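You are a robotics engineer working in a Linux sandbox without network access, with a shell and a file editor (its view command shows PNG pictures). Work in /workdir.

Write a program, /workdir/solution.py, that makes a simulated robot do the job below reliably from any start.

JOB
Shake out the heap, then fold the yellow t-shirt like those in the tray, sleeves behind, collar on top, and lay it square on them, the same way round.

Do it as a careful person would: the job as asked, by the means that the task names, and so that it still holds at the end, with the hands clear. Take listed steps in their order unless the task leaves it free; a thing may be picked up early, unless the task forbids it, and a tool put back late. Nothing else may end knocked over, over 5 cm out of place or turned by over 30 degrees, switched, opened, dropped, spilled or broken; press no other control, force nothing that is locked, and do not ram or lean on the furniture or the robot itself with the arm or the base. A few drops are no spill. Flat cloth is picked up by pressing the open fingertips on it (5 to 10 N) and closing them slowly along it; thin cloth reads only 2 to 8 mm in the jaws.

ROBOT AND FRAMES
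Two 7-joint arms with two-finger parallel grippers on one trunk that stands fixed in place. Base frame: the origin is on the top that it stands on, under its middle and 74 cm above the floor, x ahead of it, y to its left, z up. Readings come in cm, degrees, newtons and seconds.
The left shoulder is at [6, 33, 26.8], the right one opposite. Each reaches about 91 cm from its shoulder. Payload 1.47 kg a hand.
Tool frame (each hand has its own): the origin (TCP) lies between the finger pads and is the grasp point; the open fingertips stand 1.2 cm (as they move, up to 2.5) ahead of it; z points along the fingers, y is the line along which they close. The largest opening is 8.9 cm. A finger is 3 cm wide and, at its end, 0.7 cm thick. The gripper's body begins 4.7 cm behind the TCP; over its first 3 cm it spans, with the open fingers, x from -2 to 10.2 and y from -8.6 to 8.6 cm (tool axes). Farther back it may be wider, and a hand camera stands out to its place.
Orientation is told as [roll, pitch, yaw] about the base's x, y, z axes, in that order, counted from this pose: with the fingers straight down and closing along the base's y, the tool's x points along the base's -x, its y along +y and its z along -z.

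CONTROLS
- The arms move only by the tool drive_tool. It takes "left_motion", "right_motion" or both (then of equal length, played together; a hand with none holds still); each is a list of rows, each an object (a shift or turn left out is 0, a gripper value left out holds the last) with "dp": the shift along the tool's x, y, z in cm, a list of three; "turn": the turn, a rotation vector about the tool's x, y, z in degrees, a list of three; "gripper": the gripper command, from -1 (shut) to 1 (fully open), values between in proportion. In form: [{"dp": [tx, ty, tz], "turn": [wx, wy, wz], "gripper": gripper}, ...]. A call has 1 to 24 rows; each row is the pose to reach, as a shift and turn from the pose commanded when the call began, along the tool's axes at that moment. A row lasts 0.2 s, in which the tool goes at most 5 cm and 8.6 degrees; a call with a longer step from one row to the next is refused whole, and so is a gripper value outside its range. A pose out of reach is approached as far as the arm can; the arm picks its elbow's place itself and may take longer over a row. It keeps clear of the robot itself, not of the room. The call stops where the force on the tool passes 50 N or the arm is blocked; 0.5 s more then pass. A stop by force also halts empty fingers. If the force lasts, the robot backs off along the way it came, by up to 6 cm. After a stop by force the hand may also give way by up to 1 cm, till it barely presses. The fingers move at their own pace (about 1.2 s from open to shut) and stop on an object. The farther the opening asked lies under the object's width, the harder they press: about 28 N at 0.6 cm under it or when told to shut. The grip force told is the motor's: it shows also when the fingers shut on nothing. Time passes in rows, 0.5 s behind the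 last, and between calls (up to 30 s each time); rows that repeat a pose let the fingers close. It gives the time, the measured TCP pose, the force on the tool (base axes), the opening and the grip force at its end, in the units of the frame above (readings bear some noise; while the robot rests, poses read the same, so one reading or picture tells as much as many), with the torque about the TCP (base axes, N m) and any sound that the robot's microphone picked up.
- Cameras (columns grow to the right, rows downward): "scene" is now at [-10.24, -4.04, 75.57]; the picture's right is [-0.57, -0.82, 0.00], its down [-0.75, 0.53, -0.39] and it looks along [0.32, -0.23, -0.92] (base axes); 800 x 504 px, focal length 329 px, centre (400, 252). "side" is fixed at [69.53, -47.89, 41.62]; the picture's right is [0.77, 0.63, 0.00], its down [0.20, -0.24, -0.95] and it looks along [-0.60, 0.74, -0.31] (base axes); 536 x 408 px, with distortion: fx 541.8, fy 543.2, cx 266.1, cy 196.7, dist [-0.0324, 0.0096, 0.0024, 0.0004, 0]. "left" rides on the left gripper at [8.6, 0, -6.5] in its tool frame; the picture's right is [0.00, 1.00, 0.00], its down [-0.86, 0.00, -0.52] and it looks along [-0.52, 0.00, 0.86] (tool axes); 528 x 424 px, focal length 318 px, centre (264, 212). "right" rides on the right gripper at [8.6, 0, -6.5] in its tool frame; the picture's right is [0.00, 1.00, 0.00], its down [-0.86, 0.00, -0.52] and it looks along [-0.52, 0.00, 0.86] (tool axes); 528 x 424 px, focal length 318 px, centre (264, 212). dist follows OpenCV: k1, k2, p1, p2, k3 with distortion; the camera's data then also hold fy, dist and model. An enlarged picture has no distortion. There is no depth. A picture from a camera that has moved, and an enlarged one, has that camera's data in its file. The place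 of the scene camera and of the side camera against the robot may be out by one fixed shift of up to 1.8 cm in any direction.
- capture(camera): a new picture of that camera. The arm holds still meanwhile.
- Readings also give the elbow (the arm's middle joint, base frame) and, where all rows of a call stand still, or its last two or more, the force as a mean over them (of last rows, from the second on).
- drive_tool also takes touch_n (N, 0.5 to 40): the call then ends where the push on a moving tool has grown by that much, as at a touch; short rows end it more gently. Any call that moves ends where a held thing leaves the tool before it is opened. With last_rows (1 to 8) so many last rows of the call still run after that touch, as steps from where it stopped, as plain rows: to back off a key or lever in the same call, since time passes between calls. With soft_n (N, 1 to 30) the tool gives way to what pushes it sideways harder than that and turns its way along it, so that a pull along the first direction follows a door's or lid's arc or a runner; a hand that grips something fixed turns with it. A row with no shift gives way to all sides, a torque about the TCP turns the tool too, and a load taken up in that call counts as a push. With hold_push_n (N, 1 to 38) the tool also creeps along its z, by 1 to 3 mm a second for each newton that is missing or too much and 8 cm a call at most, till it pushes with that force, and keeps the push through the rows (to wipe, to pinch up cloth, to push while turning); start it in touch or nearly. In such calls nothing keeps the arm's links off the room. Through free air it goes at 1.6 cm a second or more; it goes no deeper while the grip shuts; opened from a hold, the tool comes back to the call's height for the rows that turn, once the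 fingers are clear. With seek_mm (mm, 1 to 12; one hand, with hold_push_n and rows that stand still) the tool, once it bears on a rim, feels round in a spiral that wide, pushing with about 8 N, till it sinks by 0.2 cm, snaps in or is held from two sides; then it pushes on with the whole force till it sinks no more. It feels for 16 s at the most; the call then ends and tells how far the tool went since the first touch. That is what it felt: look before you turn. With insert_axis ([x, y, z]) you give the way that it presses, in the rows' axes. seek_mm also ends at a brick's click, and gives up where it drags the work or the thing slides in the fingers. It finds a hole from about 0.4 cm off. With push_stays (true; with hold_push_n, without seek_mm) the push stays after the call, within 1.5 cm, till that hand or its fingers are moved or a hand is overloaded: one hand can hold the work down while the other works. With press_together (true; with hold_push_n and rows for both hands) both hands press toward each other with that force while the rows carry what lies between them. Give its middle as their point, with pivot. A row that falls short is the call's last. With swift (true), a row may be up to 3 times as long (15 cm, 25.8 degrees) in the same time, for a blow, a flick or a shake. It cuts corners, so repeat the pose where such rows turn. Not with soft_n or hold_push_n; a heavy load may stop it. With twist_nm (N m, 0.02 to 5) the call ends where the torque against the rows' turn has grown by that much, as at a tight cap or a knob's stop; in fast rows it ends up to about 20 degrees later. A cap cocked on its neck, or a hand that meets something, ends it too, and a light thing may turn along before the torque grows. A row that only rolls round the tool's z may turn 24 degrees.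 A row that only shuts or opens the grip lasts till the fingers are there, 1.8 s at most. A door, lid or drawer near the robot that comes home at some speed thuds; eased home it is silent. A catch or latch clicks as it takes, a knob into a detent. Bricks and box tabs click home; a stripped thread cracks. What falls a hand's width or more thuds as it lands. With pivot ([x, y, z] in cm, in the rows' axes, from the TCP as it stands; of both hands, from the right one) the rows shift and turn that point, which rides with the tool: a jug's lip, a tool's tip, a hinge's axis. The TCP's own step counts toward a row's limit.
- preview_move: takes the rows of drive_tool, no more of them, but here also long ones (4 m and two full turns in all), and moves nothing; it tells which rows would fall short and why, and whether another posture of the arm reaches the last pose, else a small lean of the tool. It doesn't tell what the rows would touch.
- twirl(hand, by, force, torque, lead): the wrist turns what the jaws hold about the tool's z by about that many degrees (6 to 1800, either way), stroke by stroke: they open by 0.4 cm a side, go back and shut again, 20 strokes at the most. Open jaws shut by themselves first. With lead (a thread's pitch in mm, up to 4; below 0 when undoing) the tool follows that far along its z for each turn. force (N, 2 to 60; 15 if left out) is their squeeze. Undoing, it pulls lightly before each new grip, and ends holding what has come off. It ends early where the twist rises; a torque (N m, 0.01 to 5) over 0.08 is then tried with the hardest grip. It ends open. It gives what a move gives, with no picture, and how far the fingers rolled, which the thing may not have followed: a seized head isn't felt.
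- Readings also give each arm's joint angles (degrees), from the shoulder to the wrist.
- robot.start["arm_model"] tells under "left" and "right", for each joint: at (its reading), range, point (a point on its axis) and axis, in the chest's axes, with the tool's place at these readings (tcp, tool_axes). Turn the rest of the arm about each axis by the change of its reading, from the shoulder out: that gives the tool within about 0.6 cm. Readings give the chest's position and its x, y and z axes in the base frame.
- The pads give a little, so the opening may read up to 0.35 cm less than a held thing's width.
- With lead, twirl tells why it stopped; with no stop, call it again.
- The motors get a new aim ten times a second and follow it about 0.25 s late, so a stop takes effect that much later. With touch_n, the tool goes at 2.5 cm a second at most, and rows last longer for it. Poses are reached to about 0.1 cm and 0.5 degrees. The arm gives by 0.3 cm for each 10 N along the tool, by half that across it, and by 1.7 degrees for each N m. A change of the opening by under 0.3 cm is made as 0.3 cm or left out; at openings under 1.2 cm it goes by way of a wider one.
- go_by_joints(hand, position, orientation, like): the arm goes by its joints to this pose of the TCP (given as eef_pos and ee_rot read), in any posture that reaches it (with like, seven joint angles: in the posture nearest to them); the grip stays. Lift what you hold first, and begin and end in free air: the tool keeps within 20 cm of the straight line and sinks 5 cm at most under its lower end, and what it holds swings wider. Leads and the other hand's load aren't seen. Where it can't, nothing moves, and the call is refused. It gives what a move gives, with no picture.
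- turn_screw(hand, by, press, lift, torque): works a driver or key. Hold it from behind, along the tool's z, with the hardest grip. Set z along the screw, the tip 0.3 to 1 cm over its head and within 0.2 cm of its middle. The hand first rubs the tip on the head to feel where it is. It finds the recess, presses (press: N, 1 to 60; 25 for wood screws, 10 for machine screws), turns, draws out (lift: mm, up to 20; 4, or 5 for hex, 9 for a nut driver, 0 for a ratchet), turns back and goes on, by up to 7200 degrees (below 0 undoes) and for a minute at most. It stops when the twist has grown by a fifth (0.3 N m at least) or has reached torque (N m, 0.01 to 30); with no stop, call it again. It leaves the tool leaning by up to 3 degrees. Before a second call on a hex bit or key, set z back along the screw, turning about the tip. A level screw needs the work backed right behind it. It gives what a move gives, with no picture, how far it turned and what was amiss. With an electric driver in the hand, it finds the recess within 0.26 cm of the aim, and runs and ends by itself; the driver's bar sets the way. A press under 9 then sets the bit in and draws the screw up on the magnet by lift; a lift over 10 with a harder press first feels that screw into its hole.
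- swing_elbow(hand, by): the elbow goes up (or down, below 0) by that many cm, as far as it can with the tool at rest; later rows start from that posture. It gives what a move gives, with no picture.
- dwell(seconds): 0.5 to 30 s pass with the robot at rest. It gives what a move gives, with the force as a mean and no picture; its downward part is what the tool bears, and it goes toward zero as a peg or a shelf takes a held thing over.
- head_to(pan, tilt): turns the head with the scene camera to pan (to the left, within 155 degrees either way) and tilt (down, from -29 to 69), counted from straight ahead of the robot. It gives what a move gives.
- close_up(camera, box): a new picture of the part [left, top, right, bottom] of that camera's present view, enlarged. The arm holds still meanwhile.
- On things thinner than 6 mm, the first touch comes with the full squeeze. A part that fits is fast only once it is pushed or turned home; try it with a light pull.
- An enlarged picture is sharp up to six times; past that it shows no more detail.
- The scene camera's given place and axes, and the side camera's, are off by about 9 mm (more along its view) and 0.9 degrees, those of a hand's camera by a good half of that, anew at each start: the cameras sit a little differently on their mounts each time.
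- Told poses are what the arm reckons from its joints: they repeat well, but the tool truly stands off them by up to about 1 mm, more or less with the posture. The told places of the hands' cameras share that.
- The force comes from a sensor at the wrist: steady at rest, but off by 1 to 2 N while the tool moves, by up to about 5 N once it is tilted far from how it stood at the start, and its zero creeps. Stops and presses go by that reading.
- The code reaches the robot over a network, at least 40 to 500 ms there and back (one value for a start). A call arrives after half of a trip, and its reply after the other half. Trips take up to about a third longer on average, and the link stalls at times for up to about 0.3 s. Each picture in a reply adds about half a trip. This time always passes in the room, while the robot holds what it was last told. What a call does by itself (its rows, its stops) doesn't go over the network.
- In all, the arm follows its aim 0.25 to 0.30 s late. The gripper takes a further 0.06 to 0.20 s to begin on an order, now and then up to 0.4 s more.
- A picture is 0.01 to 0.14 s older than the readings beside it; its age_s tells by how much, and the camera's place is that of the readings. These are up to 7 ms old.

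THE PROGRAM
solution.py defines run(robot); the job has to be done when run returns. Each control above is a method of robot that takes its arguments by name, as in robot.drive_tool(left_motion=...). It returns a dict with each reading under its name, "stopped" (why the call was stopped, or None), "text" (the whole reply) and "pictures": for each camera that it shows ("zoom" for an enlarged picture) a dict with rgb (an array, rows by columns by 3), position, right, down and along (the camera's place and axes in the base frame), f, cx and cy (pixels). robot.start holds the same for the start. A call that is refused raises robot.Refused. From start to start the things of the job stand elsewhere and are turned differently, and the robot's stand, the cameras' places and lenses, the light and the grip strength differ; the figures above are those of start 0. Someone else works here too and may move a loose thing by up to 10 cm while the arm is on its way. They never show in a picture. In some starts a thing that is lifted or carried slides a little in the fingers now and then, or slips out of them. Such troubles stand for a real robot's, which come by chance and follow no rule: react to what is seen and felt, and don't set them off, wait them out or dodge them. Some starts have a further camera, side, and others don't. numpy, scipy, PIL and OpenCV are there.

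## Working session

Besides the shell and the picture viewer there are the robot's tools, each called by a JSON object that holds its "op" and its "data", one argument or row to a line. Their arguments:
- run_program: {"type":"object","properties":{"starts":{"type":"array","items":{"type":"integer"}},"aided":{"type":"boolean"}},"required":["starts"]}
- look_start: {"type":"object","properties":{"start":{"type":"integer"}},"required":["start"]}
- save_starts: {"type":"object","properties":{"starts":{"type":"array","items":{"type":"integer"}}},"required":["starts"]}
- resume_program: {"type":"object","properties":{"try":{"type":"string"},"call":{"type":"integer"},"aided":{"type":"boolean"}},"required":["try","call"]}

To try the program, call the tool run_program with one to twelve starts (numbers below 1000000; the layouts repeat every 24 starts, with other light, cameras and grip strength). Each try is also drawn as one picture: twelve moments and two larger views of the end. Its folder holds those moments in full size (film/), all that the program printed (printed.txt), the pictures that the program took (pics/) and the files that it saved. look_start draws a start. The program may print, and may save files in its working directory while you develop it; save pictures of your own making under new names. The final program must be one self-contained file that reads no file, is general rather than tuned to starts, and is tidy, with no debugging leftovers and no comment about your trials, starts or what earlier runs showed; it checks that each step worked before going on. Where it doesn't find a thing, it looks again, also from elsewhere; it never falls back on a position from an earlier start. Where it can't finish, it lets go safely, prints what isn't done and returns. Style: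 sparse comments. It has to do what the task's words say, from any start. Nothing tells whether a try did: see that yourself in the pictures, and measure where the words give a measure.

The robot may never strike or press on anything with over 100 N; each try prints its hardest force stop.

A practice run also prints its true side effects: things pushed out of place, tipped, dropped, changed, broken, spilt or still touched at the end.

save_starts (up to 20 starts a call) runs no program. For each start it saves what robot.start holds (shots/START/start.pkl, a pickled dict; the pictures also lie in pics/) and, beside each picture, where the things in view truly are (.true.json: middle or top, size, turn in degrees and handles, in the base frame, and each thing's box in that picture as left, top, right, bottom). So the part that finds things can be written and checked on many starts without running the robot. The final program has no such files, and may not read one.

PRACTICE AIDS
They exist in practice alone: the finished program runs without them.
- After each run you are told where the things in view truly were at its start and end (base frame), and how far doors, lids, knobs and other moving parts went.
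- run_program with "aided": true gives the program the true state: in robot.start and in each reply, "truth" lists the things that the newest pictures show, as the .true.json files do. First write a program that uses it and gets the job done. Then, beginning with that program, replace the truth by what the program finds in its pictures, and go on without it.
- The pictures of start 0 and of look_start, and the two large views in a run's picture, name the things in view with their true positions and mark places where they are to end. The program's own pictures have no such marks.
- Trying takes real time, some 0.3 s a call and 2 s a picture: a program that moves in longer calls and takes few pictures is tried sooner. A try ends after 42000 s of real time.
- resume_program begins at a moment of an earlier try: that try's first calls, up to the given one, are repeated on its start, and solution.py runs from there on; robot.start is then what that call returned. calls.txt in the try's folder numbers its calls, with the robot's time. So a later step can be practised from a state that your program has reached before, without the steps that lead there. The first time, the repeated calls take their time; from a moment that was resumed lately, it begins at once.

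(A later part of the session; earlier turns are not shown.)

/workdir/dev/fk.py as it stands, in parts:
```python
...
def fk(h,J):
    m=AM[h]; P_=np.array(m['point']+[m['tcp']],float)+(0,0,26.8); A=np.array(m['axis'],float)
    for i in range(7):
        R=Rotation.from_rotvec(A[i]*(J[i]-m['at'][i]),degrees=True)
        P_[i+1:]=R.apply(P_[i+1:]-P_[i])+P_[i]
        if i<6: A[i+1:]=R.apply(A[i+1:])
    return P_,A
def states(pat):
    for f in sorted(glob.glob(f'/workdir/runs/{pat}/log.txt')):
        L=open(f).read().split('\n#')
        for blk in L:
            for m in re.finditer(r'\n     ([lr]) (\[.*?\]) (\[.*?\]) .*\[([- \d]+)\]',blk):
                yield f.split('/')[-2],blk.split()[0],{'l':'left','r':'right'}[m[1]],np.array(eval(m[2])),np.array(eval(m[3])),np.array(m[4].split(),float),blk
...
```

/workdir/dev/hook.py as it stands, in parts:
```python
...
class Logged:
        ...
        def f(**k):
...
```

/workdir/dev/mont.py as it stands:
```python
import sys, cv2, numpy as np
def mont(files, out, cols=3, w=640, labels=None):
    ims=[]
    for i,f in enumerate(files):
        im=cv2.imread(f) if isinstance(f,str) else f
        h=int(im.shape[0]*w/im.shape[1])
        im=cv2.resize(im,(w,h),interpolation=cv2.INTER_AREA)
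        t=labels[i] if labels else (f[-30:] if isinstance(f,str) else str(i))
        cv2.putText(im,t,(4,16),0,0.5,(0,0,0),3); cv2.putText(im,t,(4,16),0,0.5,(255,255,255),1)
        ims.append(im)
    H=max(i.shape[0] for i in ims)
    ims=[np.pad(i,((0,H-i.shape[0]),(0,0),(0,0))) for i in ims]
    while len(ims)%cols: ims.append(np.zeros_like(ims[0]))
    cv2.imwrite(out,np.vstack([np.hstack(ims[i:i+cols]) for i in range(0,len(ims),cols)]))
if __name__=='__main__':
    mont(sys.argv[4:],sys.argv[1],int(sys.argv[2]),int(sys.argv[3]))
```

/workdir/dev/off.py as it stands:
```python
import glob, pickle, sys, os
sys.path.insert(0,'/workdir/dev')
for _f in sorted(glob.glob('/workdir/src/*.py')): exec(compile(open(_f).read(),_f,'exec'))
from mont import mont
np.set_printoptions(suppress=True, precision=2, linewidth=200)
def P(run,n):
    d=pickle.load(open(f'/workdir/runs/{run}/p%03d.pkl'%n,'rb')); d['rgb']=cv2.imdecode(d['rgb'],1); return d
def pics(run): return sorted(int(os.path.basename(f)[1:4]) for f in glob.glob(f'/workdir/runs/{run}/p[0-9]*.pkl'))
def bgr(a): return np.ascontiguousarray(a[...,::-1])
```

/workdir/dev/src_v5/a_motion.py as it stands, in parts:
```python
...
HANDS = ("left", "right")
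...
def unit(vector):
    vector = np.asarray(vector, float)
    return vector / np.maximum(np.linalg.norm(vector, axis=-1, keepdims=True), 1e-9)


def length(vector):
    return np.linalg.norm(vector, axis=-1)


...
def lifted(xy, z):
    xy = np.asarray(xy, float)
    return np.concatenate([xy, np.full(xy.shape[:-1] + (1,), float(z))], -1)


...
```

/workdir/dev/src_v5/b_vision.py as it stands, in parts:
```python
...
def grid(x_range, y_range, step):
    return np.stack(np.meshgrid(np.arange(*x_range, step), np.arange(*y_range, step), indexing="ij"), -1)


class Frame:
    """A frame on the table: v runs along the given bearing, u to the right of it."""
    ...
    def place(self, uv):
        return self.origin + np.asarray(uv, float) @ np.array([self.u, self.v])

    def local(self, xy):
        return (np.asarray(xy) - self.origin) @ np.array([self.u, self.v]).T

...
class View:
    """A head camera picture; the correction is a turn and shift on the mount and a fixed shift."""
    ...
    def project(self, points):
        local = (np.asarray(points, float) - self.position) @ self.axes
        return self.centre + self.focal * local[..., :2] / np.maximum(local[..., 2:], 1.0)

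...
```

```bash
cd /workdir; f=$(ls -d runs/*|tail -1)/log.txt; sed -n '/TRIAL/,$p' $f | grep -v '^     T\|stops so far\|^--\|preview\|hardest\|drive_tool' | cut -c1-170 | sed 's/  */ /g' | head -110
```

```text
TRIAL 155
#7 head_to [] {'pan': 155.0, 'tilt': 69.0} T61 t 22.4 
#8 capture [] {'camera': 'scene'} T65 t None 
 r [-28.01, -10.06, 16.01] [0.2, 0.1, -89.4] [-0.1, -0.1, 0.4] 4.4 0.0 [132 -6 14 136 2 51 54]
#10 go_by_joints [] {'hand': 'right'} T85 t 28.2 
 r [-30.0, 0.0, 9.96] [-3.8, -0.1, -89.9] [-0.2, 0.0, 0.1] 4.4 0.0 [107 14 30 126 -7 40 51]
 r [-29.99, 0.03, 2.97] [-4.1, 0.1, -90.0] [-0.2, 0.1, 0.0] 4.4 0.0 [110 23 26 127 -14 30 56]
 r [-30.81, -0.06, 2.56] [-4.2, 0.1, -90.0] [0.1, 0.0, 1.1] 4.4 0.3 [112 25 25 126 -15 29 58]
 r [-31.72, 0.03, 2.53] [-3.6, -0.1, -90.0] [0.3, -0.2, 2.4] 4.4 0.4 [114 26 23 124 -14 31 58]
 r [-32.35, -0.09, 2.55] [-4.0, 0.1, -89.9] [1.0, -0.5, 2.4] 4.4 1.0 [117 26 21 123 -13 30 57]
 r [-33.21, 0.02, 2.53] [-3.9, 0.0, -90.0] [1.1, -0.3, 2.6] 4.44 0.2 [121 26 18 122 -10 31 56]
 r [-34.0, 0.04, 2.55] [-4.5, -0.2, -90.1] [1.1, -0.8, 2.7] 4.4 1.1 [121 27 18 120 -10 31 56]
 r [-34.79, -0.04, 2.56] [-3.9, 0.3, -90.2] [0.1, 0.1, 0.3] 4.4 0.6 [125 28 15 119 -9 31 56]
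 r [-35.63, 0.04, 2.53] [-3.9, -0.1, -89.8] [1.7, -0.9, 4.3] 4.44 1.2 [127 28 14 117 -7 32 55]
 r [-36.47, -0.09, 2.54] [-4.0, -0.1, -89.8] [0.3, -0.5, 1.3] 4.4 0.0 [128 29 14 116 -8 33 56]
#20 capture [] {'camera': 'scene'} T128 t None 
#21 capture [] {'camera': 'left'} T131 t None 
 r [-28.91, -2.08, 11.99] [-4.1, -0.1, -90.3] [-0.2, 0.3, 0.0] 4.4 0.1 [119 6 18 130 1 41 47]
TRIAL 0
#23 head_to [] {'pan': 0.0, 'tilt': 62.0} T146 t 46.1 
#24 capture [] {'camera': 'scene'} T148 t None 
 r [-27.96, -9.95, 15.91] [-0.1, 0.3, -90.1] [-0.3, 0.0, 0.1] 4.4 0.0 [122 -7 23 136 3 50 53]
#26 go_by_joints [] {'hand': 'right'} T156 t 49.7 
 r [-30.02, -0.02, 9.98] [-3.9, -0.1, -90.0] [0.0, 0.0, -0.2] 4.4 0.2 [107 14 30 126 -7 40 51]
 r [-29.95, 0.02, 3.05] [-3.9, 0.0, -90.0] [-0.3, -0.1, -0.3] 4.4 0.1 [110 23 26 127 -15 30 57]
 r [-30.82, 0.1, 2.54] [-3.9, 0.0, -90.2] [2.8, -0.5, 5.1] 4.48 1.8 [111 25 26 125 -16 30 58]
 r [-31.56, -0.1, 2.57] [-4.4, 0.0, -89.7] [0.2, -0.2, 1.4] 4.2 0.3 [112 26 26 125 -16 30 58]
 r [-32.44, 0.02, 2.54] [-3.9, 0.0, -90.3] [-0.2, 0.3, 2.0] 4.16 0.1 [118 26 20 123 -12 30 57]
 r [-33.18, -0.07, 2.54] [-3.7, 0.0, -89.7] [1.3, -0.3, 3.3] 4.2 0.8 [121 26 19 122 -11 31 56]
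 r [-34.02, -0.04, 2.58] [-4.1, 0.0, -90.2] [0.5, -0.5, 2.3] 4.2 0.4 [123 27 17 120 -9 31 56]
 r [-34.8, 0.11, 2.56] [-4.1, 0.0, -89.8] [0.9, 0.5, 2.5] 4.2 1.0 [124 28 17 119 -10 32 56]
 r [-35.67, -0.05, 2.56] [-4.0, 0.0, -90.2] [0.6, 0.1, 2.3] 4.2 0.6 [125 29 17 117 -10 32 58]
 r [-36.41, -0.0, 2.57] [-4.0, 0.0, -90.2] [0.7, -0.3, 2.2] 4.2 1.2 [128 29 14 116 -8 33 56]
 ! the right forearm leant on something, up to 15 N
#36 capture [] {'camera': 'scene'} T193 t None 
#37 capture [] {'camera': 'left'} T195 t None 
 r [-28.92, -1.98, 11.89] [-4.1, 0.0, -89.7] [-0.5, 0.2, 0.0] 4.2 0.1 [119 7 19 130 1 41 46]
TRIAL 155plain
#39 head_to [] {'pan': 155.0, 'tilt': 69.0} T206 t 67.7 
#40 capture [] {'camera': 'scene'} T208 t None 
 r [-28.0, -10.05, 16.0] [0.1, 0.2, -90.2] [-0.1, 0.3, -0.3] 4.2 0.1 [122 -7 24 136 3 50 54]
#42 go_by_joints [] {'hand': 'right'} T216 t 71.5 
 r [-29.99, 0.03, 10.01] [-3.8, -0.1, -90.2] [-0.1, 0.1, 0.0] 4.2 0.1 [107 14 30 125 -6 40 51]
 r [-30.02, -0.06, 3.0] [-4.1, 0.0, -89.7] [-0.1, 0.3, -0.1] 4.2 0.2 [110 23 26 127 -14 30 56]
 r [-30.77, 0.05, 2.86] [-4.1, 0.0, -90.2] [0.0, 0.4, -0.1] 4.2 0.1 [111 24 25 126 -15 30 57]
 r [-31.6, -0.01, 2.88] [-4.1, 0.0, -90.2] [-0.3, 0.1, 0.0] 4.2 0.1 [112 25 25 124 -15 30 58]
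 r [-32.43, 0.03, 2.99] [-4.1, -0.1, -89.7] [-0.2, 0.0, 0.1] 4.2 0.0 [118 25 21 123 -11 31 56]
 r [-33.18, -0.11, 2.85] [-3.9, 0.3, -90.1] [-0.2, 0.3, 0.1] 4.2 0.1 [119 26 20 122 -12 31 58]
 r [-34.05, 0.13, 2.89] [-4.1, -0.2, -90.2] [-0.3, 0.1, 0.0] 4.2 0.1 [124 26 16 120 -8 32 55]
 r [-34.83, -0.09, 2.91] [-3.9, 0.3, -89.6] [-0.1, 0.1, -0.1] 4.2 0.2 [125 27 16 119 -9 32 56]
 r [-35.56, 0.05, 2.92] [-4.1, -0.2, -90.1] [0.0, 0.3, 0.0] 4.2 0.1 [125 28 16 117 -9 33 56]
 r [-36.38, -0.02, 2.88] [-3.9, 0.2, -90.0] [0.2, 0.4, 0.1] 4.2 0.1 [128 29 14 116 -8 33 56]
#52 capture [] {'camera': 'scene'} T242 t None 
#53 capture [] {'camera': 'left'} T244 t None 
 r [-29.04, -1.96, 11.97] [-3.9, -0.2, -90.1] [-0.5, 0.1, -0.3] 4.2 0.0 [120 7 18 129 1 42 47]
TRIAL 155 y6
#55 capture [] {'camera': 'scene'} T250 t None 
 r [-28.04, -9.94, 16.07] [-0.3, 0.0, -90.0] [-0.2, 0.1, 0.1] 4.2 0.1 [123 -7 23 136 4 50 53]
#57 go_by_joints [] {'hand': 'right'} T261 t 90.6 
 r [-28.01, 6.11, 10.0] [-4.1, -0.4, -89.8] [-0.4, 0.2, 0.1] 4.2 0.1 [122 17 8 118 1 42 39]
 r [-27.96, 5.95, 2.96] [-3.9, 0.2, -90.3] [0.0, 0.3, 0.0] 4.2 0.1 [122 25 8 120 -1 32 41]
 r [-28.89, 6.0, 2.57] [-3.9, 0.2, -89.8] [0.1, -0.9, 3.3] 4.2 0.4 [129 26 2 119 3 32 38]
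 r [-29.63, 5.98, 2.54] [-3.9, -0.2, -90.0] [0.2, -1.3, 2.3] 4.2 0.2 [132 27 0 118 6 33 37]
 r [-30.31, 5.98, 2.58] [-4.1, 0.4, -90.2] [1.2, 0.3, 2.3] 4.2 1.1 [132 28 0 117 5 32 38]
 r [-30.34, 5.93, 2.58] [-4.1, 0.4, -90.1] [0.5, 0.0, 1.0] 4.2 0.1 [132 28 0 117 5 32 38]
 ! stopped in row 1 (right hand): the arm was blocked (hand on something outside); the commanded pose is now the measured one
SB stopped in row 1 (right hand): the arm was blocked (hand on something outside); the commanded pose is now the measured one
#63 capture [] {'camera': 'scene'} T279 t None 
#64 capture [] {'camera': 'left'} T282 t None 
 r [-26.96, 3.98, 12.02] [-4.1, 0.3, -90.1] [0.1, 0.2, 0.2] 4.2 0.0 [130 11 1 123 4 43 38]
TRIAL 0 y6
#66 head_to [] {'pan': 0.0, 'tilt': 62.0} T296 t 103.8 
#67 capture [] {'camera': 'scene'} T298 t None 
 r [-28.01, -9.91, 16.06] [0.1, -0.2, -89.9] [-0.2, 0.3, 0.1] 4.2 0.0 [136 -6 10 135 2 51 54]
#69 go_by_joints [] {'hand': 'right'} T312 t 109.1 
 r [-27.97, 6.02, 9.98] [-4.1, 0.0, -89.7] [-0.2, 0.1, -0.1] 4.2 0.0 [124 17 6 119 2 42 38]
 r [-28.0, 5.94, 2.97] [-4.0, 0.0, -90.2] [0.0, 0.3, 0.2] 4.2 0.1 [124 25 6 120 1 32 39]
 r [-28.89, 6.05, 2.55] [-4.1, 0.0, -90.2] [-1.1, 0.6, 1.9] 4.16 0.1 [130 27 1 119 5 32 37]
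 r [-29.54, 5.95, 2.54] [-3.5, -0.1, -90.0] [1.3, -1.6, 4.0] 4.24 0.4 [133 27 -1 118 6 33 37]
 r [-30.49, 6.0, 2.57] [-4.4, -0.1, -90.0] [0.5, 0.2, 0.9] 4.2 0.1 [133 28 0 116 6 33 37]
 r [-31.16, 6.03, 2.55] [-3.8, 0.0, -90.0] [1.2, -0.4, 3.2] 4.2 1.2 [136 29 -3 115 8 34 37]
 r [-32.08, 5.99, 2.55] [-3.9, 0.0, -90.0] [-0.4, 0.5, 1.0] 4.16 0.0 [136 30 -3 114 7 34 38]
 r [-32.7, 6.04, 2.57] [-4.2, 0.4, -90.0] [1.6, 0.3, 3.2] 4.24 1.4 [137 30 -3 113 7 34 38]
 r [-33.7, 5.97, 2.57] [-4.0, -0.2, -89.9] [0.7, 0.2, 2.1] 4.2 0.2 [137 31 -2 111 7 36 39]
 r [-34.3, 5.96, 2.56] [-3.8, -0.2, -90.0] [1.6, -0.2, 3.1] 4.24 1.0 [137 32 -2 109 7 36 40]
#79 capture [] {'camera': 'scene'} T351 t None 
#80 capture [] {'camera': 'left'} T353 t None 
 r [-26.99, 3.94, 11.94] [-4.3, 0.1, -89.9] [-0.1, 0.1, 0.1] 4.2 0.0 [133 11 -2 123 5 43 37]
```

```bash
cd /workdir; cat > /tmp/c.py <<'E'
__name__='x'
exec(open('/workdir/dev/fk.py').read())
S=[s for s in states('0[23]*') if s[3][0]<-10 and s[0]>'027']
def fr(s):
    P_,A=fk(s[2],s[5]); return P_[3],np.array([A[4],A[3],np.cross(A[4],A[3])]),P_[4]
F=[fr(s) for s in S]; O=np.array([f[0] for f in F]); R=np.array([f[1] for f in F]); W=np.array([f[2] for f in F])
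print('wrist local',R[0]@(W[0]-O[0]))
B=np.array([s[2]=='right' and s[3][2]<4 and ((s[0][:3]=='037' and (-36.6<s[3][0]<-31.5 and s[3][1]<1 or s[3][1]>5 and -32.5<s[3][0]<-28.5)) or 'leant' in s[6] or "robot's body" in s[6]) for s in S])
print(B.sum(),len(S))
a=np.array([0,0,8.]); d=unit([-0.235,0,1])
res=[]
for p in itertools.product(range(-6,40,2),range(-14,15,2),range(-14,15,2)):
    q=O+np.einsum('i,nij->nj',np.array(p,float),R)-a; D=length(q-np.outer(q@d,d))
    m=np.median(D[B]); res.append(((D[~B]<m-0.7).sum(),D[B].std(),p,m))
for r in sorted(res,key=lambda r:r[0]/10+r[1])[:12]: print(r)
for r in sorted(res,key=lambda r:r[1])[:8]: print(r)
# free obstacle point vs forearm/upper arm capsule
res=[]
for q in itertools.product(range(-40,10,2),range(-20,20,2),range(10,80,2)):
    l=np.einsum('nij,nj->ni',R[B],np.array(q)-O[B]); res.append((np.linalg.svd(l-l.mean(0))[1][-1]/B.sum()**.5,q,l.mean(0)))
for r in sorted(res,key=lambda r:r[0])[:5]: print(r)
for s,o,w in zip(S,O,W):
    if s[0][:3]=='037' and s[3][2]<4: print(s[3],s[5][:5],o,w)
E
python3 /tmp/c.py | cut -c1-200 | head -80
```

```text
wrist local [-34.25   0.    -7.74]
40 3695
(np.int64(0), np.float64(0.2401145231052881), (8, -6, 6), np.float64(8.48982370917124))
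(np.int64(0), np.float64(0.25796268139700496), (8, -4, 4), np.float64(11.077207723094372))
(np.int64(0), np.float64(0.26547548576881536), (10, -8, 6), np.float64(6.50254512883588))
(np.int64(0), np.float64(0.2843458703561733), (8, -8, 8), np.float64(6.066696792614151))
(np.int64(0), np.float64(0.31206532657255365), (8, -8, 10), np.float64(4.743577763048888))
(np.int64(0), np.float64(0.31659796641967886), (10, -8, 8), np.float64(5.214761537778919))
(np.int64(0), np.float64(0.3270085524512468), (8, -6, 8), np.float64(7.300562543044741))
(np.int64(0), np.float64(0.33823574350192853), (10, -6, 6), np.float64(7.723602814217845))
(np.int64(0), np.float64(0.36223082369687226), (6, -8, 12), np.float64(4.307266346830252))
(np.int64(1), np.float64(0.26937424026395934), (10, -6, 4), np.float64(9.034056783513275))
(np.int64(0), np.float64(0.3970566061736187), (10, -10, 10), np.float64(2.788723610205803))
(np.int64(0), np.float64(0.3971657849859598), (12, -10, 8), np.float64(3.2278119846256392))
(np.int64(33), np.float64(0.23266264833108638), (4, 0, 0), np.float64(17.771697143342443))
(np.int64(7), np.float64(0.23325196340604742), (6, -4, 4), np.float64(11.869764582536977))
(np.int64(9), np.float64(0.23500037043010838), (6, -2, 2), np.float64(14.419729407144185))
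(np.int64(18), np.float64(0.23566480894976466), (6, -2, 0), np.float64(15.752998404083998))
(np.int64(124), np.float64(0.2356700105967793), (4, 0, -2), np.float64(19.09380545330904))
(np.int64(741), np.float64(0.23672136332218138), (2, 4, -4), np.float64(23.743509288001725))
(np.int64(1391), np.float64(0.2376365365561829), (0, 6, -8), np.float64(28.41644707587717))
(np.int64(951), np.float64(0.23763924199135825), (2, 4, -6), np.float64(25.058088871067735))
(np.float64(0.01814770291779591), (-14, -18, 60), array([-3.27,  6.37, 10.82]))
(np.float64(0.018162396463452822), (-12, -18, 58), array([-2.56,  4.8 ,  8.59]))
(np.float64(0.018381481179615602), (6, -16, 42), array([  2.88, -10.61,  -9.16]))
(np.float64(0.018397673953041024), (8, -18, 38), array([  4.57, -10.96, -13.74]))
(np.float64(0.018408025617150756), (8, -16, 40), array([  3.59, -12.19, -11.39]))
[-29.99   0.03   2.97] [110.  23.  26. 127. -14.] [ -1.57 -18.95  51.93] [-21.88  -4.14  27.41]
[-30.81  -0.06   2.56] [112.  25.  25. 126. -15.] [ -2.31 -18.35  51.34] [-22.68  -4.31  26.42]
[-31.72   0.03   2.53] [114.  26.  23. 124. -14.] [ -2.87 -18.14  51.02] [-23.29  -3.69  26.37]
[-32.35  -0.09   2.55] [117.  26.  21. 123. -13.] [ -3.51 -18.49  50.99] [-24.16  -3.95  26.58]
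[-33.21   0.02   2.53] [121.  26.  18. 122. -10.] [ -4.32 -18.98  50.95] [-25.08  -4.31  26.72]
[-34.     0.04   2.55] [121.  27.  18. 120. -10.] [ -4.54 -18.62  50.64] [-25.61  -3.64  26.88]
[-34.79  -0.04   2.56] [125.  28.  15. 119.  -9.] [ -5.57 -18.85  50.29] [-26.56  -4.07  26.32]
[-35.63   0.04   2.53] [127.  28.  14. 117.  -7.] [ -6.   -19.19  50.28] [-27.68  -4.09  27.14]
[-36.47  -0.09   2.54] [128.  29.  14. 116.  -8.] [ -6.49 -19.08  49.96] [-28.46  -4.38  26.84]
[-29.95   0.02   3.05] [110.  23.  26. 127. -15.] [ -1.57 -18.95  51.93] [-21.88  -4.14  27.41]
[-30.82   0.1    2.54] [111.  25.  26. 125. -16.] [ -2.12 -18.27  51.36] [-22.89  -3.9   26.96]
[-31.56  -0.1    2.57] [112.  26.  26. 125. -16.] [ -2.54 -18.02  51.07] [-23.39  -4.41  26.31]
[-32.44   0.02   2.54] [118.  26.  20. 123. -12.] [ -3.7  -18.59  50.97] [-24.21  -4.01  26.47]
[-33.18  -0.07   2.54] [121.  26.  19. 122. -11.] [ -4.38 -19.05  50.96] [-25.52  -4.8   26.81]
[-34.02  -0.04   2.58] [123.  27.  17. 120.  -9.] [ -4.97 -18.93  50.63] [-26.18  -4.26  26.79]
[-34.8    0.11   2.56] [124.  28.  17. 119. -10.] [ -5.45 -18.78  50.31] [-26.95  -4.51  26.5 ]
[-35.67  -0.05   2.56] [125.  29.  17. 117. -10.] [ -5.93 -18.65  49.99] [-28.    -4.46  26.65]
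[-36.41  -0.     2.57] [128.  29.  14. 116.  -8.] [ -6.49 -19.08  49.96] [-28.46  -4.38  26.84]
[-30.02  -0.06   3.  ] [110.  23.  26. 127. -14.] [ -1.57 -18.95  51.93] [-21.88  -4.14  27.41]
[-30.77   0.05   2.86] [111.  24.  25. 126. -15.] [ -1.9  -18.61  51.63] [-22.18  -3.81  27.07]
[-31.6   -0.01   2.88] [112.  25.  25. 124. -15.] [ -2.31 -18.35  51.34] [-23.19  -3.59  27.27]
[-32.43   0.03   2.99] [118.  25.  21. 123. -11.] [ -3.56 -19.03  51.28] [-24.66  -4.49  27.27]
[-33.18  -0.11   2.85] [119.  26.  20. 122. -12.] [ -3.95 -18.76  50.97] [-24.98  -4.2   26.91]
[-34.05   0.13   2.89] [124.  26.  16. 120.  -8.] [ -4.92 -19.4   50.92] [-26.23  -4.32  27.43]
[-34.83  -0.09   2.91] [125.  27.  16. 119.  -9.] [ -5.4  -19.25  50.61] [-27.01  -4.57  27.15]
[-35.56   0.05   2.92] [125.  28.  16. 117.  -9.] [ -5.63 -18.92  50.3 ] [-27.55  -3.95  27.31]
[-36.38  -0.02   2.88] [128.  29.  14. 116.  -8.] [ -6.49 -19.08  49.96] [-28.46  -4.38  26.84]
[-27.96   5.95   2.96] [122.  25.   8. 120.  -1.] [ -3.68 -18.89  51.16] [-21.25   0.44  27.68]
[-28.89   6.     2.57] [129.  26.   2. 119.   3.] [ -5.2  -19.47  50.83] [-22.45  -0.02  27.23]
[-29.63   5.98   2.54] [132.  27.   0. 118.   6.] [ -6.03 -19.64  50.52] [-23.42  -0.31  26.91]
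[-30.31   5.98   2.58] [132.  28.   0. 117.   5.] [ -6.31 -19.34  50.2 ] [-23.69  -0.01  26.59]
[-30.34   5.93   2.58] [132.  28.   0. 117.   5.] [ -6.31 -19.34  50.2 ] [-23.69  -0.01  26.59]
[-28.     5.94   2.97] [124.  25.   6. 120.   1.] [ -4.03 -19.12  51.15] [-21.37   0.34  27.61]
[-28.89   6.05   2.55] [130.  27.   1. 119.   5.] [ -5.63 -19.29  50.52] [-22.51  -0.07  26.46]
[-29.54   5.95   2.54] [133.  27.  -1. 118.   6.] [ -6.2  -19.79  50.52] [-23.48  -0.37  26.91]
[-30.49   6.     2.57] [133.  28.   0. 116.   6.] [ -6.55 -19.55  50.2 ] [-24.54  -0.23  27.05]
[-31.16   6.03   2.55] [136.  29.  -3. 115.   8.] [ -7.33 -19.75  49.88] [-25.04  -0.14  26.75]
[-32.08   5.99   2.55] [136.  30.  -3. 114.   7.] [ -7.62 -19.48  49.55] [-25.32   0.14  26.42]
[-32.7    6.04   2.57] [137.  30.  -3. 113.   7.] [ -7.85 -19.71  49.55] [-26.18  -0.13  26.89]
[-33.7    5.97   2.57] [137.  31.  -2. 111.   7.] [ -8.2  -19.51  49.21] [-27.24  -0.08  27.01]
[-34.3    5.96   2.56] [137.  32.  -2. 109.   7.] [ -8.49 -19.25  48.87] [-27.81   0.45  27.14]
```

```bash
cd /workdir; cat > /tmp/c.py <<'E'
__name__='x'
exec(open('/workdir/dev/fk.py').read())
S=[s for s in states('03[05]*')]
a=np.array([0,0,8.]); d=unit([-0.235,0,1])
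def cl(s):
    P_,A=fk(s[2],s[5]); f=A[4]*np.sign(A[4]@(P_[4]-P_[3])); o=unit(P_[4]-P_[3]-34.25*f)
    q=P_[3]+8*f+4*o-a; return length(q-(q@d)*d)-15.0,P_[3]
out=[]
for h in HANDS:
    T=[s for s in S if s[2]==h]
    for i,s in enumerate(T):
        if 'hold_push' in s[6]:
            hv=T[i-3]; out.append((min(cl(s)[0],cl(T[i-1])[0]),s[0][9:],s[1],h,s[3],s[5][:4],'hover',hv[5][:4],cl(hv)[1].round(1),hv[3][2]))
print(len(out))
for o in sorted(out,key=lambda o:o[0])[:60]: print('%.1f'%o[0],*o[1:])
print([(s[0][9:],s[1],s[2][0],round(cl(s)[0],1)) for s in S if cl(s)[0]<0.5])
E
python3 /tmp/c.py | sed 's/np.float64//g; s/  */ /g' | cut -c1-1500 | head -80
```

```text
334
-1.5 23 143 right [-26.19 8.03 3.02] [141. 30. -14. 111.] hover [145. 20. -18. 106.] [ -5.1 -23.2 52.6] 14.09
-1.5 299 215 right [-33.37 -0.19 2.69] [117. 27. 22. 122.] hover [110. 12. 30. 120.] [ -0.1 -24. 54.5] 13.9
-1.4 299 200 right [-33.56 0.04 2.72] [118. 27. 21. 121.] hover [115. 13. 25. 119.] [ -0.8 -23.8 54.3] 14.0
-1.4 299 230 right [-32.62 0.14 2.71] [115. 26. 24. 122.] hover [108. 12. 31. 120.] [ 0.2 -23.9 54.5] 14.01
-0.7 15 302 right [-35.73 1.63 2.67] [128. 30. 12. 115.] hover [ 99. 18. 42. 115.] [ 0.5 -20.9 53.5] 14.03
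-0.7 299 113 left [-31.09 -0.42 2.71] [118. 24. 19. 124.] hover [111. 9. 24. 123.] [ 0.7 25.1 55. ] 14.0
-0.7 309 256 left [-35.65 1.75 2.62] [130. 28. 12. 116.] hover [129. 18. 12. 109.] [-3.6 22.9 53.1] 13.89
-0.5 307 93 right [-38.19 3.42 2.64] [136. 34. 4. 106.] hover [136. 21. 2. 105.] [ -5.2 -22.4 52.3] 14.03
-0.5 24 262 right [-40.06 1.21 2.85] [128. 32. 15. 113.] hover [130. 24. 16. 101.] [ -5.7 -21.3 51.5] 14.06
-0.3 295 93 right [-34.18 5.57 2.67] [138. 31. -2. 111.] hover [131. 17. 2. 111.] [ -3.1 -22.9 53.3] 14.08
-0.2 24 148 right [-39.2 8.79 2.85] [137. 43. 2. 88.] hover [138. 35. 3. 82.] [ -9.9 -19.1 47.8] 14.15
-0.2 299 102 right [-35.69 2.63 2.88] [133. 30. 6. 114.] hover [132. 15. 6. 114.] [ -2.9 -24. 53.7] 13.93
-0.1 15 110 left [-27.36 2.12 2.67] [119. 20. 17. 130.] hover [113. 8. 22. 122.] [ 0.7 25.6 55.1] 14.02
-0.1 15 92 right [-36.1 3.2 2.67] [134. 31. 6. 111.] hover [132. 17. 5. 112.] [ -3.4 -23.2 53.3] 13.94
-0.1 32 420 right [-45.74 -6.52 2.79] [123. 40. 33. 104.] hover [116. 26. 42. 107.] [ -4.3 -19.8 51.4] 13.77
-0.0 309 316 right [-34.33 3.1 2.72] [134. 29. 4. 115.] hover [130. 15. 6. 114.] [ -2.5 -23.7 53.7] 14.03
-0.0 298 92 right [-33.13 2.38 2.69] [132. 27. 5. 118.] hover [128. 12. 8. 118.] [ -1.5 -24.6 54.4] 14.24
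0.1 305 108 left [-30.74 4.42 2.67] [118. 22. 23. 128.] hover [112. 8. 27. 123.] [ 0.5 25.8 55.2] 14.15
0.1 15 320 left [-27.51 1.99 2.66] [120. 20. 16. 129.] hover [113. 8. 22. 122.] [ 0.7 25.6 55.1] 14.05
0.2 292 143 right [-27.82 7.04 2.95] [140. 26. -8. 120.] hover [143. 14. -12. 115.] [ -3. -24.9 54. ] 14.04
0.2 6 110 left [-26.52 1.81 2.68] [118. 19. 17. 131.] hover [112. 7. 21. 124.] [ 1.1 25.9 55.3] 14.2
0.2 305 91 right [-38.19 2.21 2.67] [137. 33. 4. 108.] hover [135. 19. 3. 108.] [ -4.4 -22.9 52.8] 14.01
0.2 301 93 right [-36.21 2.18 2.67] [136. 30. 4. 113.] hover [132. 17. 6. 112.] [ -3.5 -23.3 53.3] 13.92
0.3 16 92 right [-33.71 2.39 2.72] [134. 28. 4. 117.] hover [133. 13. 2. 116.] [ -2.1 -24.6 54.2] 14.03
0.3 23 93 right [-36.07 5.02 2.82] [137. 30. 1. 115.] hover [134. 21. 1. 106.] [ -4.8 -22. 52.3] 13.87
0.4 32 92 right [-35.26 1.62 2.67] [134. 29. 6. 115.] hover [133. 14. 4. 115.] [ -2.6 -24.4 54. ] 14.05
0.5 6 93 right [-34.41 1.36 2.65] [134. 27. 5. 118.] hover [133. 12. 4. 118.] [ -1.9 -25.1 54.4] 14.09
0.6 309 291 right [-46.44 2.12 2.75] [130. 49. 24. 82.] hover [131. 43. 27. 73.] [-11.2 -16.9 45. ] 13.9
0.7 24 318 right [-34.85 9.85 2.72] [146. 35. -12. 108.] hover [124. 24. 8. 101.] [ -3.9 -19.6 51.5] 13.84
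0.8 299 249 left [-26.3 2.84 2.72] [117. 18. 19. 133.] hover [112. 6. 22. 126.] [ 1.2 26.4 55.4] 13.97
0.9 293 92 right [-34.62 0.94 2.64] [135. 27. 5. 118.] hover [129. 12. 8. 118.] [ -1.6 -24.8 54.4] 13.92
1.0 290 108 left [-28.3 2.66 2.6 ] [126. 19. 12. 130.] hover [120. 6. 15. 125.] [ 0.8 26.7 55.4] 13.94
1.1 36 94 right [-35.72 -0.03 2.64] [135. 28. 6. 117.] hover [134. 12. 5. 118.] [ -2.1 -25.3 54.4] 14.05
1.1 302 112 left [-25.77 -1.1 2.7 ] [143. 21. -10. 127.] hover [143. 10. -14. 120.] [-1.3 25.9 54.8] 14.21
1.2 292 92 right [-37.76 6.81 2.78] [144. 34. -6. 109.] hover [134. 25. 0. 99.] [ -5.9 -20.7 51.1] 14.14
1.4 36 113 left [-26.43 0.22 2.74] [140. 20. -7. 128.] hover [139. 9. -8. 121.] [-0.9 26.1 54.9] 14.07
1.4 302 92 right [-33.8 -0.13 2.63] [134. 25. 6. 121.] hover [128. 10. 11. 122.] [ -1. -25.6 54.8] 13.99
1.6 15 254 right [-49.3 2.67 3. ] [131. 55. 26. 72.] hover [133. 49. 29. 64.] [-13. -16.4 42.6] 14.2
1.8 309 157 right [-24.97 2.01 2.86] [117. 17. 13. 139.] hover [128. -7. 3. 150.] [ 4.8 -31.9 56.5] 13.46
1.8 307 157 right [-27.17 4.14 2.92] [137. 20. -4. 133.] hover [143. 8. -13. 125.] [ -0.6 -26.6 55.1] 13.87
1.9 309 92 right [-34.47 -1.51 2.71] [135. 25. 6. 122.] hover [129. 9. 10. 121.] [ -0.8 -26. 54.9] 14.21
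1.9 23 162 right [-49.27 -0.37 3.21] [137. 41. 14. 97.] hover [142. 24. 10. 105.] [ -7.7 -23.5 51.5] 13.78
2.1 289 157 right [-23.41 1.72 2.96] [117. 16. 14. 137.] hover [ 84. -4. 44. 138.] [ 2.5 -30.9 56.3] 13.88
2.1 307 111 left [-29.9 5.79 2.69] [125. 18. 16. 132.] hover [120. 5. 19. 126.] [ 0.8 27.4 55.6] 14.16
2.1 301 158 right [-27.43 5.37 2.98] [141. 21. -9. 132.] hover [146. 13. -14. 117.] [ -2.9 -25.5 54.2] 13.9
2.1 24 274 left [-47.16 5.82 2.86] [133. 39. 22. 101.] hover [128. 24. 28. 104.] [-5.9 21.8 51.7] 14.1
2.2 32 67 left [-44.07 6.57 2.76] [130. 37. 26. 105.] hover [130. 26. 30. 102.] [-6.9 21.7 51.1] 14.05
2.2 292 110 left [-29.37 7.82 2.68] [116. 18. 27. 135.] hover [109. 4. 32. 128.] [ 1.3 27.8 55.7] 13.94
2.3 16 109 left [-27.87 5.71 2.65] [120. 17. 20. 135.] hover [114. 3. 23. 128.] [ 1.5 28. 55.8] 14.1
2.3 301 111 left [-30.12 5.89 2.66] [125. 18. 17. 132.] hover [120. 6. 19. 126.] [ 0.5 26.9 55.4] 13.93
2.4 15 219 right [-46.96 2.81 3.09] [136. 49. 16. 78.] hover [137. 45. 18. 68.] [-12.8 -17.7 44. ] 14.24
2.4 15 157 right [-26.2 0.36 2.79] [127. 17. 6. 136.] hover [128. -1. 2. 135.] [ 2.9 -29.4 56.2] 13.96
2.5 289 92 right [-33.98 -2.54 2.65] [134. 23. 8. 125.] hover [128. 7. 13. 125.] [ -0.3 -26.9 55.3] 14.19
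2.5 32 110 left [-26.95 1.76 2.64] [142. 19. -6. 130.] hover [141. 7. -8. 123.] [-0.3 26.9 55.3] 14.07
2.5 293 111 left [-26.61 1.72 2.65] [142. 18. -6. 131.] hover [140. 7. -8. 123.] [-0.2 26.8 55.3] 13.98
2.5 36 69 left [-45.8 7.19 2.77] [131. 40. 27. 100.] hover [132. 30. 31. 95.] [-8.4 21. 49.9] 14.15
2.6 32 431 left [-39.03 3.59 2.61] [135. 28. 12. 117.] hover [129. 12. 18. 119.] [-2.2 25.5 54.4] 14.05
2.6 290 173 right [-47.49 -7.64 3.29] [136. 34. 19. 110.] hover [154. 16. 5. 117.] [ -6. -27.7 53.5] 13.73
2.6 302 67 left [-46.98 5.72 2.7 ] [132. 42. 26. 96.] hover [132. 33. 30. 91.] [-9.2 20.1 48.9] 13.94
2.7 298 157 right [-23.47 3.31 2.92] [132. 16. -3. 138.] hover [152. 4. -20. 130.] [ 0.7 -28.1 55.7] 13.83
[('15', '91', 'r', (-0.1)), ('15', '92', 'r', (0.1)), ('15', '95', 'r', (0.5)), ('15', '109', 'l', (-0.1)), ('15', '111', 'l', (-1.7)), ('15', '299', 'r', (-2.2)), ('15', '301', 'r', (-0.1)), ('15', '302', 'r', (-0.7)), ('15', '305', 'r', (-0.6)), ('15', '319', 'l', (0.1)), ('15', '321', 'l', (-1.5)), ('16', '91', 'r', (0.3)), ('16', '92', 'r', (0.3)), ('16', '95', 'r', (-2.4)), ('16', '129', 'l', (-0.0)), ('23', '90', 'r', (-0.7)), ('23', '92', 'r', (0.3)), ('23', '96', 'r', (-1.2)), ('23', '98', 'r', (0.3)), ('23', '140', 'r', (-0.6)), ('23', '142', 'r', (-1.5)), ('23', '143', 'r', (-1.1)), ('24', '143', 'r', (0.2)), ('24', '145', 'r', (0.4)), ('24', '148', 'r', (-0.2)), ('24', '261', 'r', (-0.1)), ('24', '262', 'r', (-0.5)), ('24', '263', 'r', (0.4)), ('24', '313', 'r', (-2.0)), ('24', '315', 'r', (-1.0)), ('24', '321', 'r', (-2.6)), ('24', '323', 'r', (0.4)), ('32', '91', 'r', (0.4)), ('32', '417', 'r', (0.4)), ('32', '419', 'r', (-0.0)), ('32', '420', 'r', (-0.1)), ('36', '114', 'l', (-0.3)), ('36', '169', 'l', (-0.7)), ('6', '96', 'r', (0.4)), ('6', '109',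 'l', (0.2)), ('6', '111', 'l', (-0.8)), ('6', '163', 'l', (0.4)), ('290', '94', 'r', (-1.0)), ('290', '128', 'l', (-0.2)), ('290', '175', 'l', (-1.2)), ('292', '87', 'r', (-0.6)), ('292', '89', 'r', (-0.3)), ('292', '96', 'r', (-0.9)), ('292', '142', 'r', (0.2)), ('293', '179', 'r', (-1.5)), ('293', '180', 'r', (-1.7)), ('295', '90', 'r', (-0.5)), ('295', '92', 'r', (-0.3)), ('295', '93', 'r', (0.1)), ('295', '182', '
```

```bash
cd /workdir; cat > /tmp/v.py <<'E'
exec(open('/workdir/dev/off.py').read())
import re
# rectified views of the shirt at each 'fit' line
def rect(r,n,fr,ur=(-14,27),vr=(-3,47),k=9):
    p=P(r,n); v=View(p,*p['fix']); g=grid(ur,vr,1/k); pts=lifted(fr.place(g),.6); px=v.project(pts).astype(np.float32)
    im=cv2.remap(bgr(p['rgb']),px[...,0],px[...,1],cv2.INTER_LINEAR); im=np.ascontiguousarray(im.transpose(1,0,2)[::-1])
    q=lambda uv:(int((uv[0]-ur[0])*k),int((vr[1]-uv[1])*k))
    for u in(-9.4,9.4): cv2.line(im,q((u,-3)),q((u,47)),(0,0,255),1)
    for t in p['truth'] or []:
        if 'yellow' in t['name']:
            for c in t['own_corners']: cv2.circle(im,q(fr.local(c[:2])),3,(255,0,0),-1)
    return im
if __name__=='__main__':
  ims=[];lab=[]
  for r in sys.argv[3:]:
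    L=[]
    for l in open(f'/workdir/runs/{r}/log.txt'):
        if l[0]=='#': n=int(l.split()[0][1:])
        if l.startswith('fit '): x=[float(a) for a in re.findall(r'-?\d+\.?\d*',l)]; L.append((n,Frame(x[:2],x[2])))
    for i in eval(sys.argv[2]):
        if i<len(L): ims.append(rect(r,*L[i])); lab.append(f'{r[9:]} {L[i][0]}')
  mont(ims,'/workdir/view/a.jpg',int(sys.argv[1]),1920//int(sys.argv[1]),lab)
E
cp /tmp/v.py dev/rv.py; python3 dev/rv.py 6 1,2,3 035_start{289,290,292,293,295,305,307,309}
```

```text
(no output)
```

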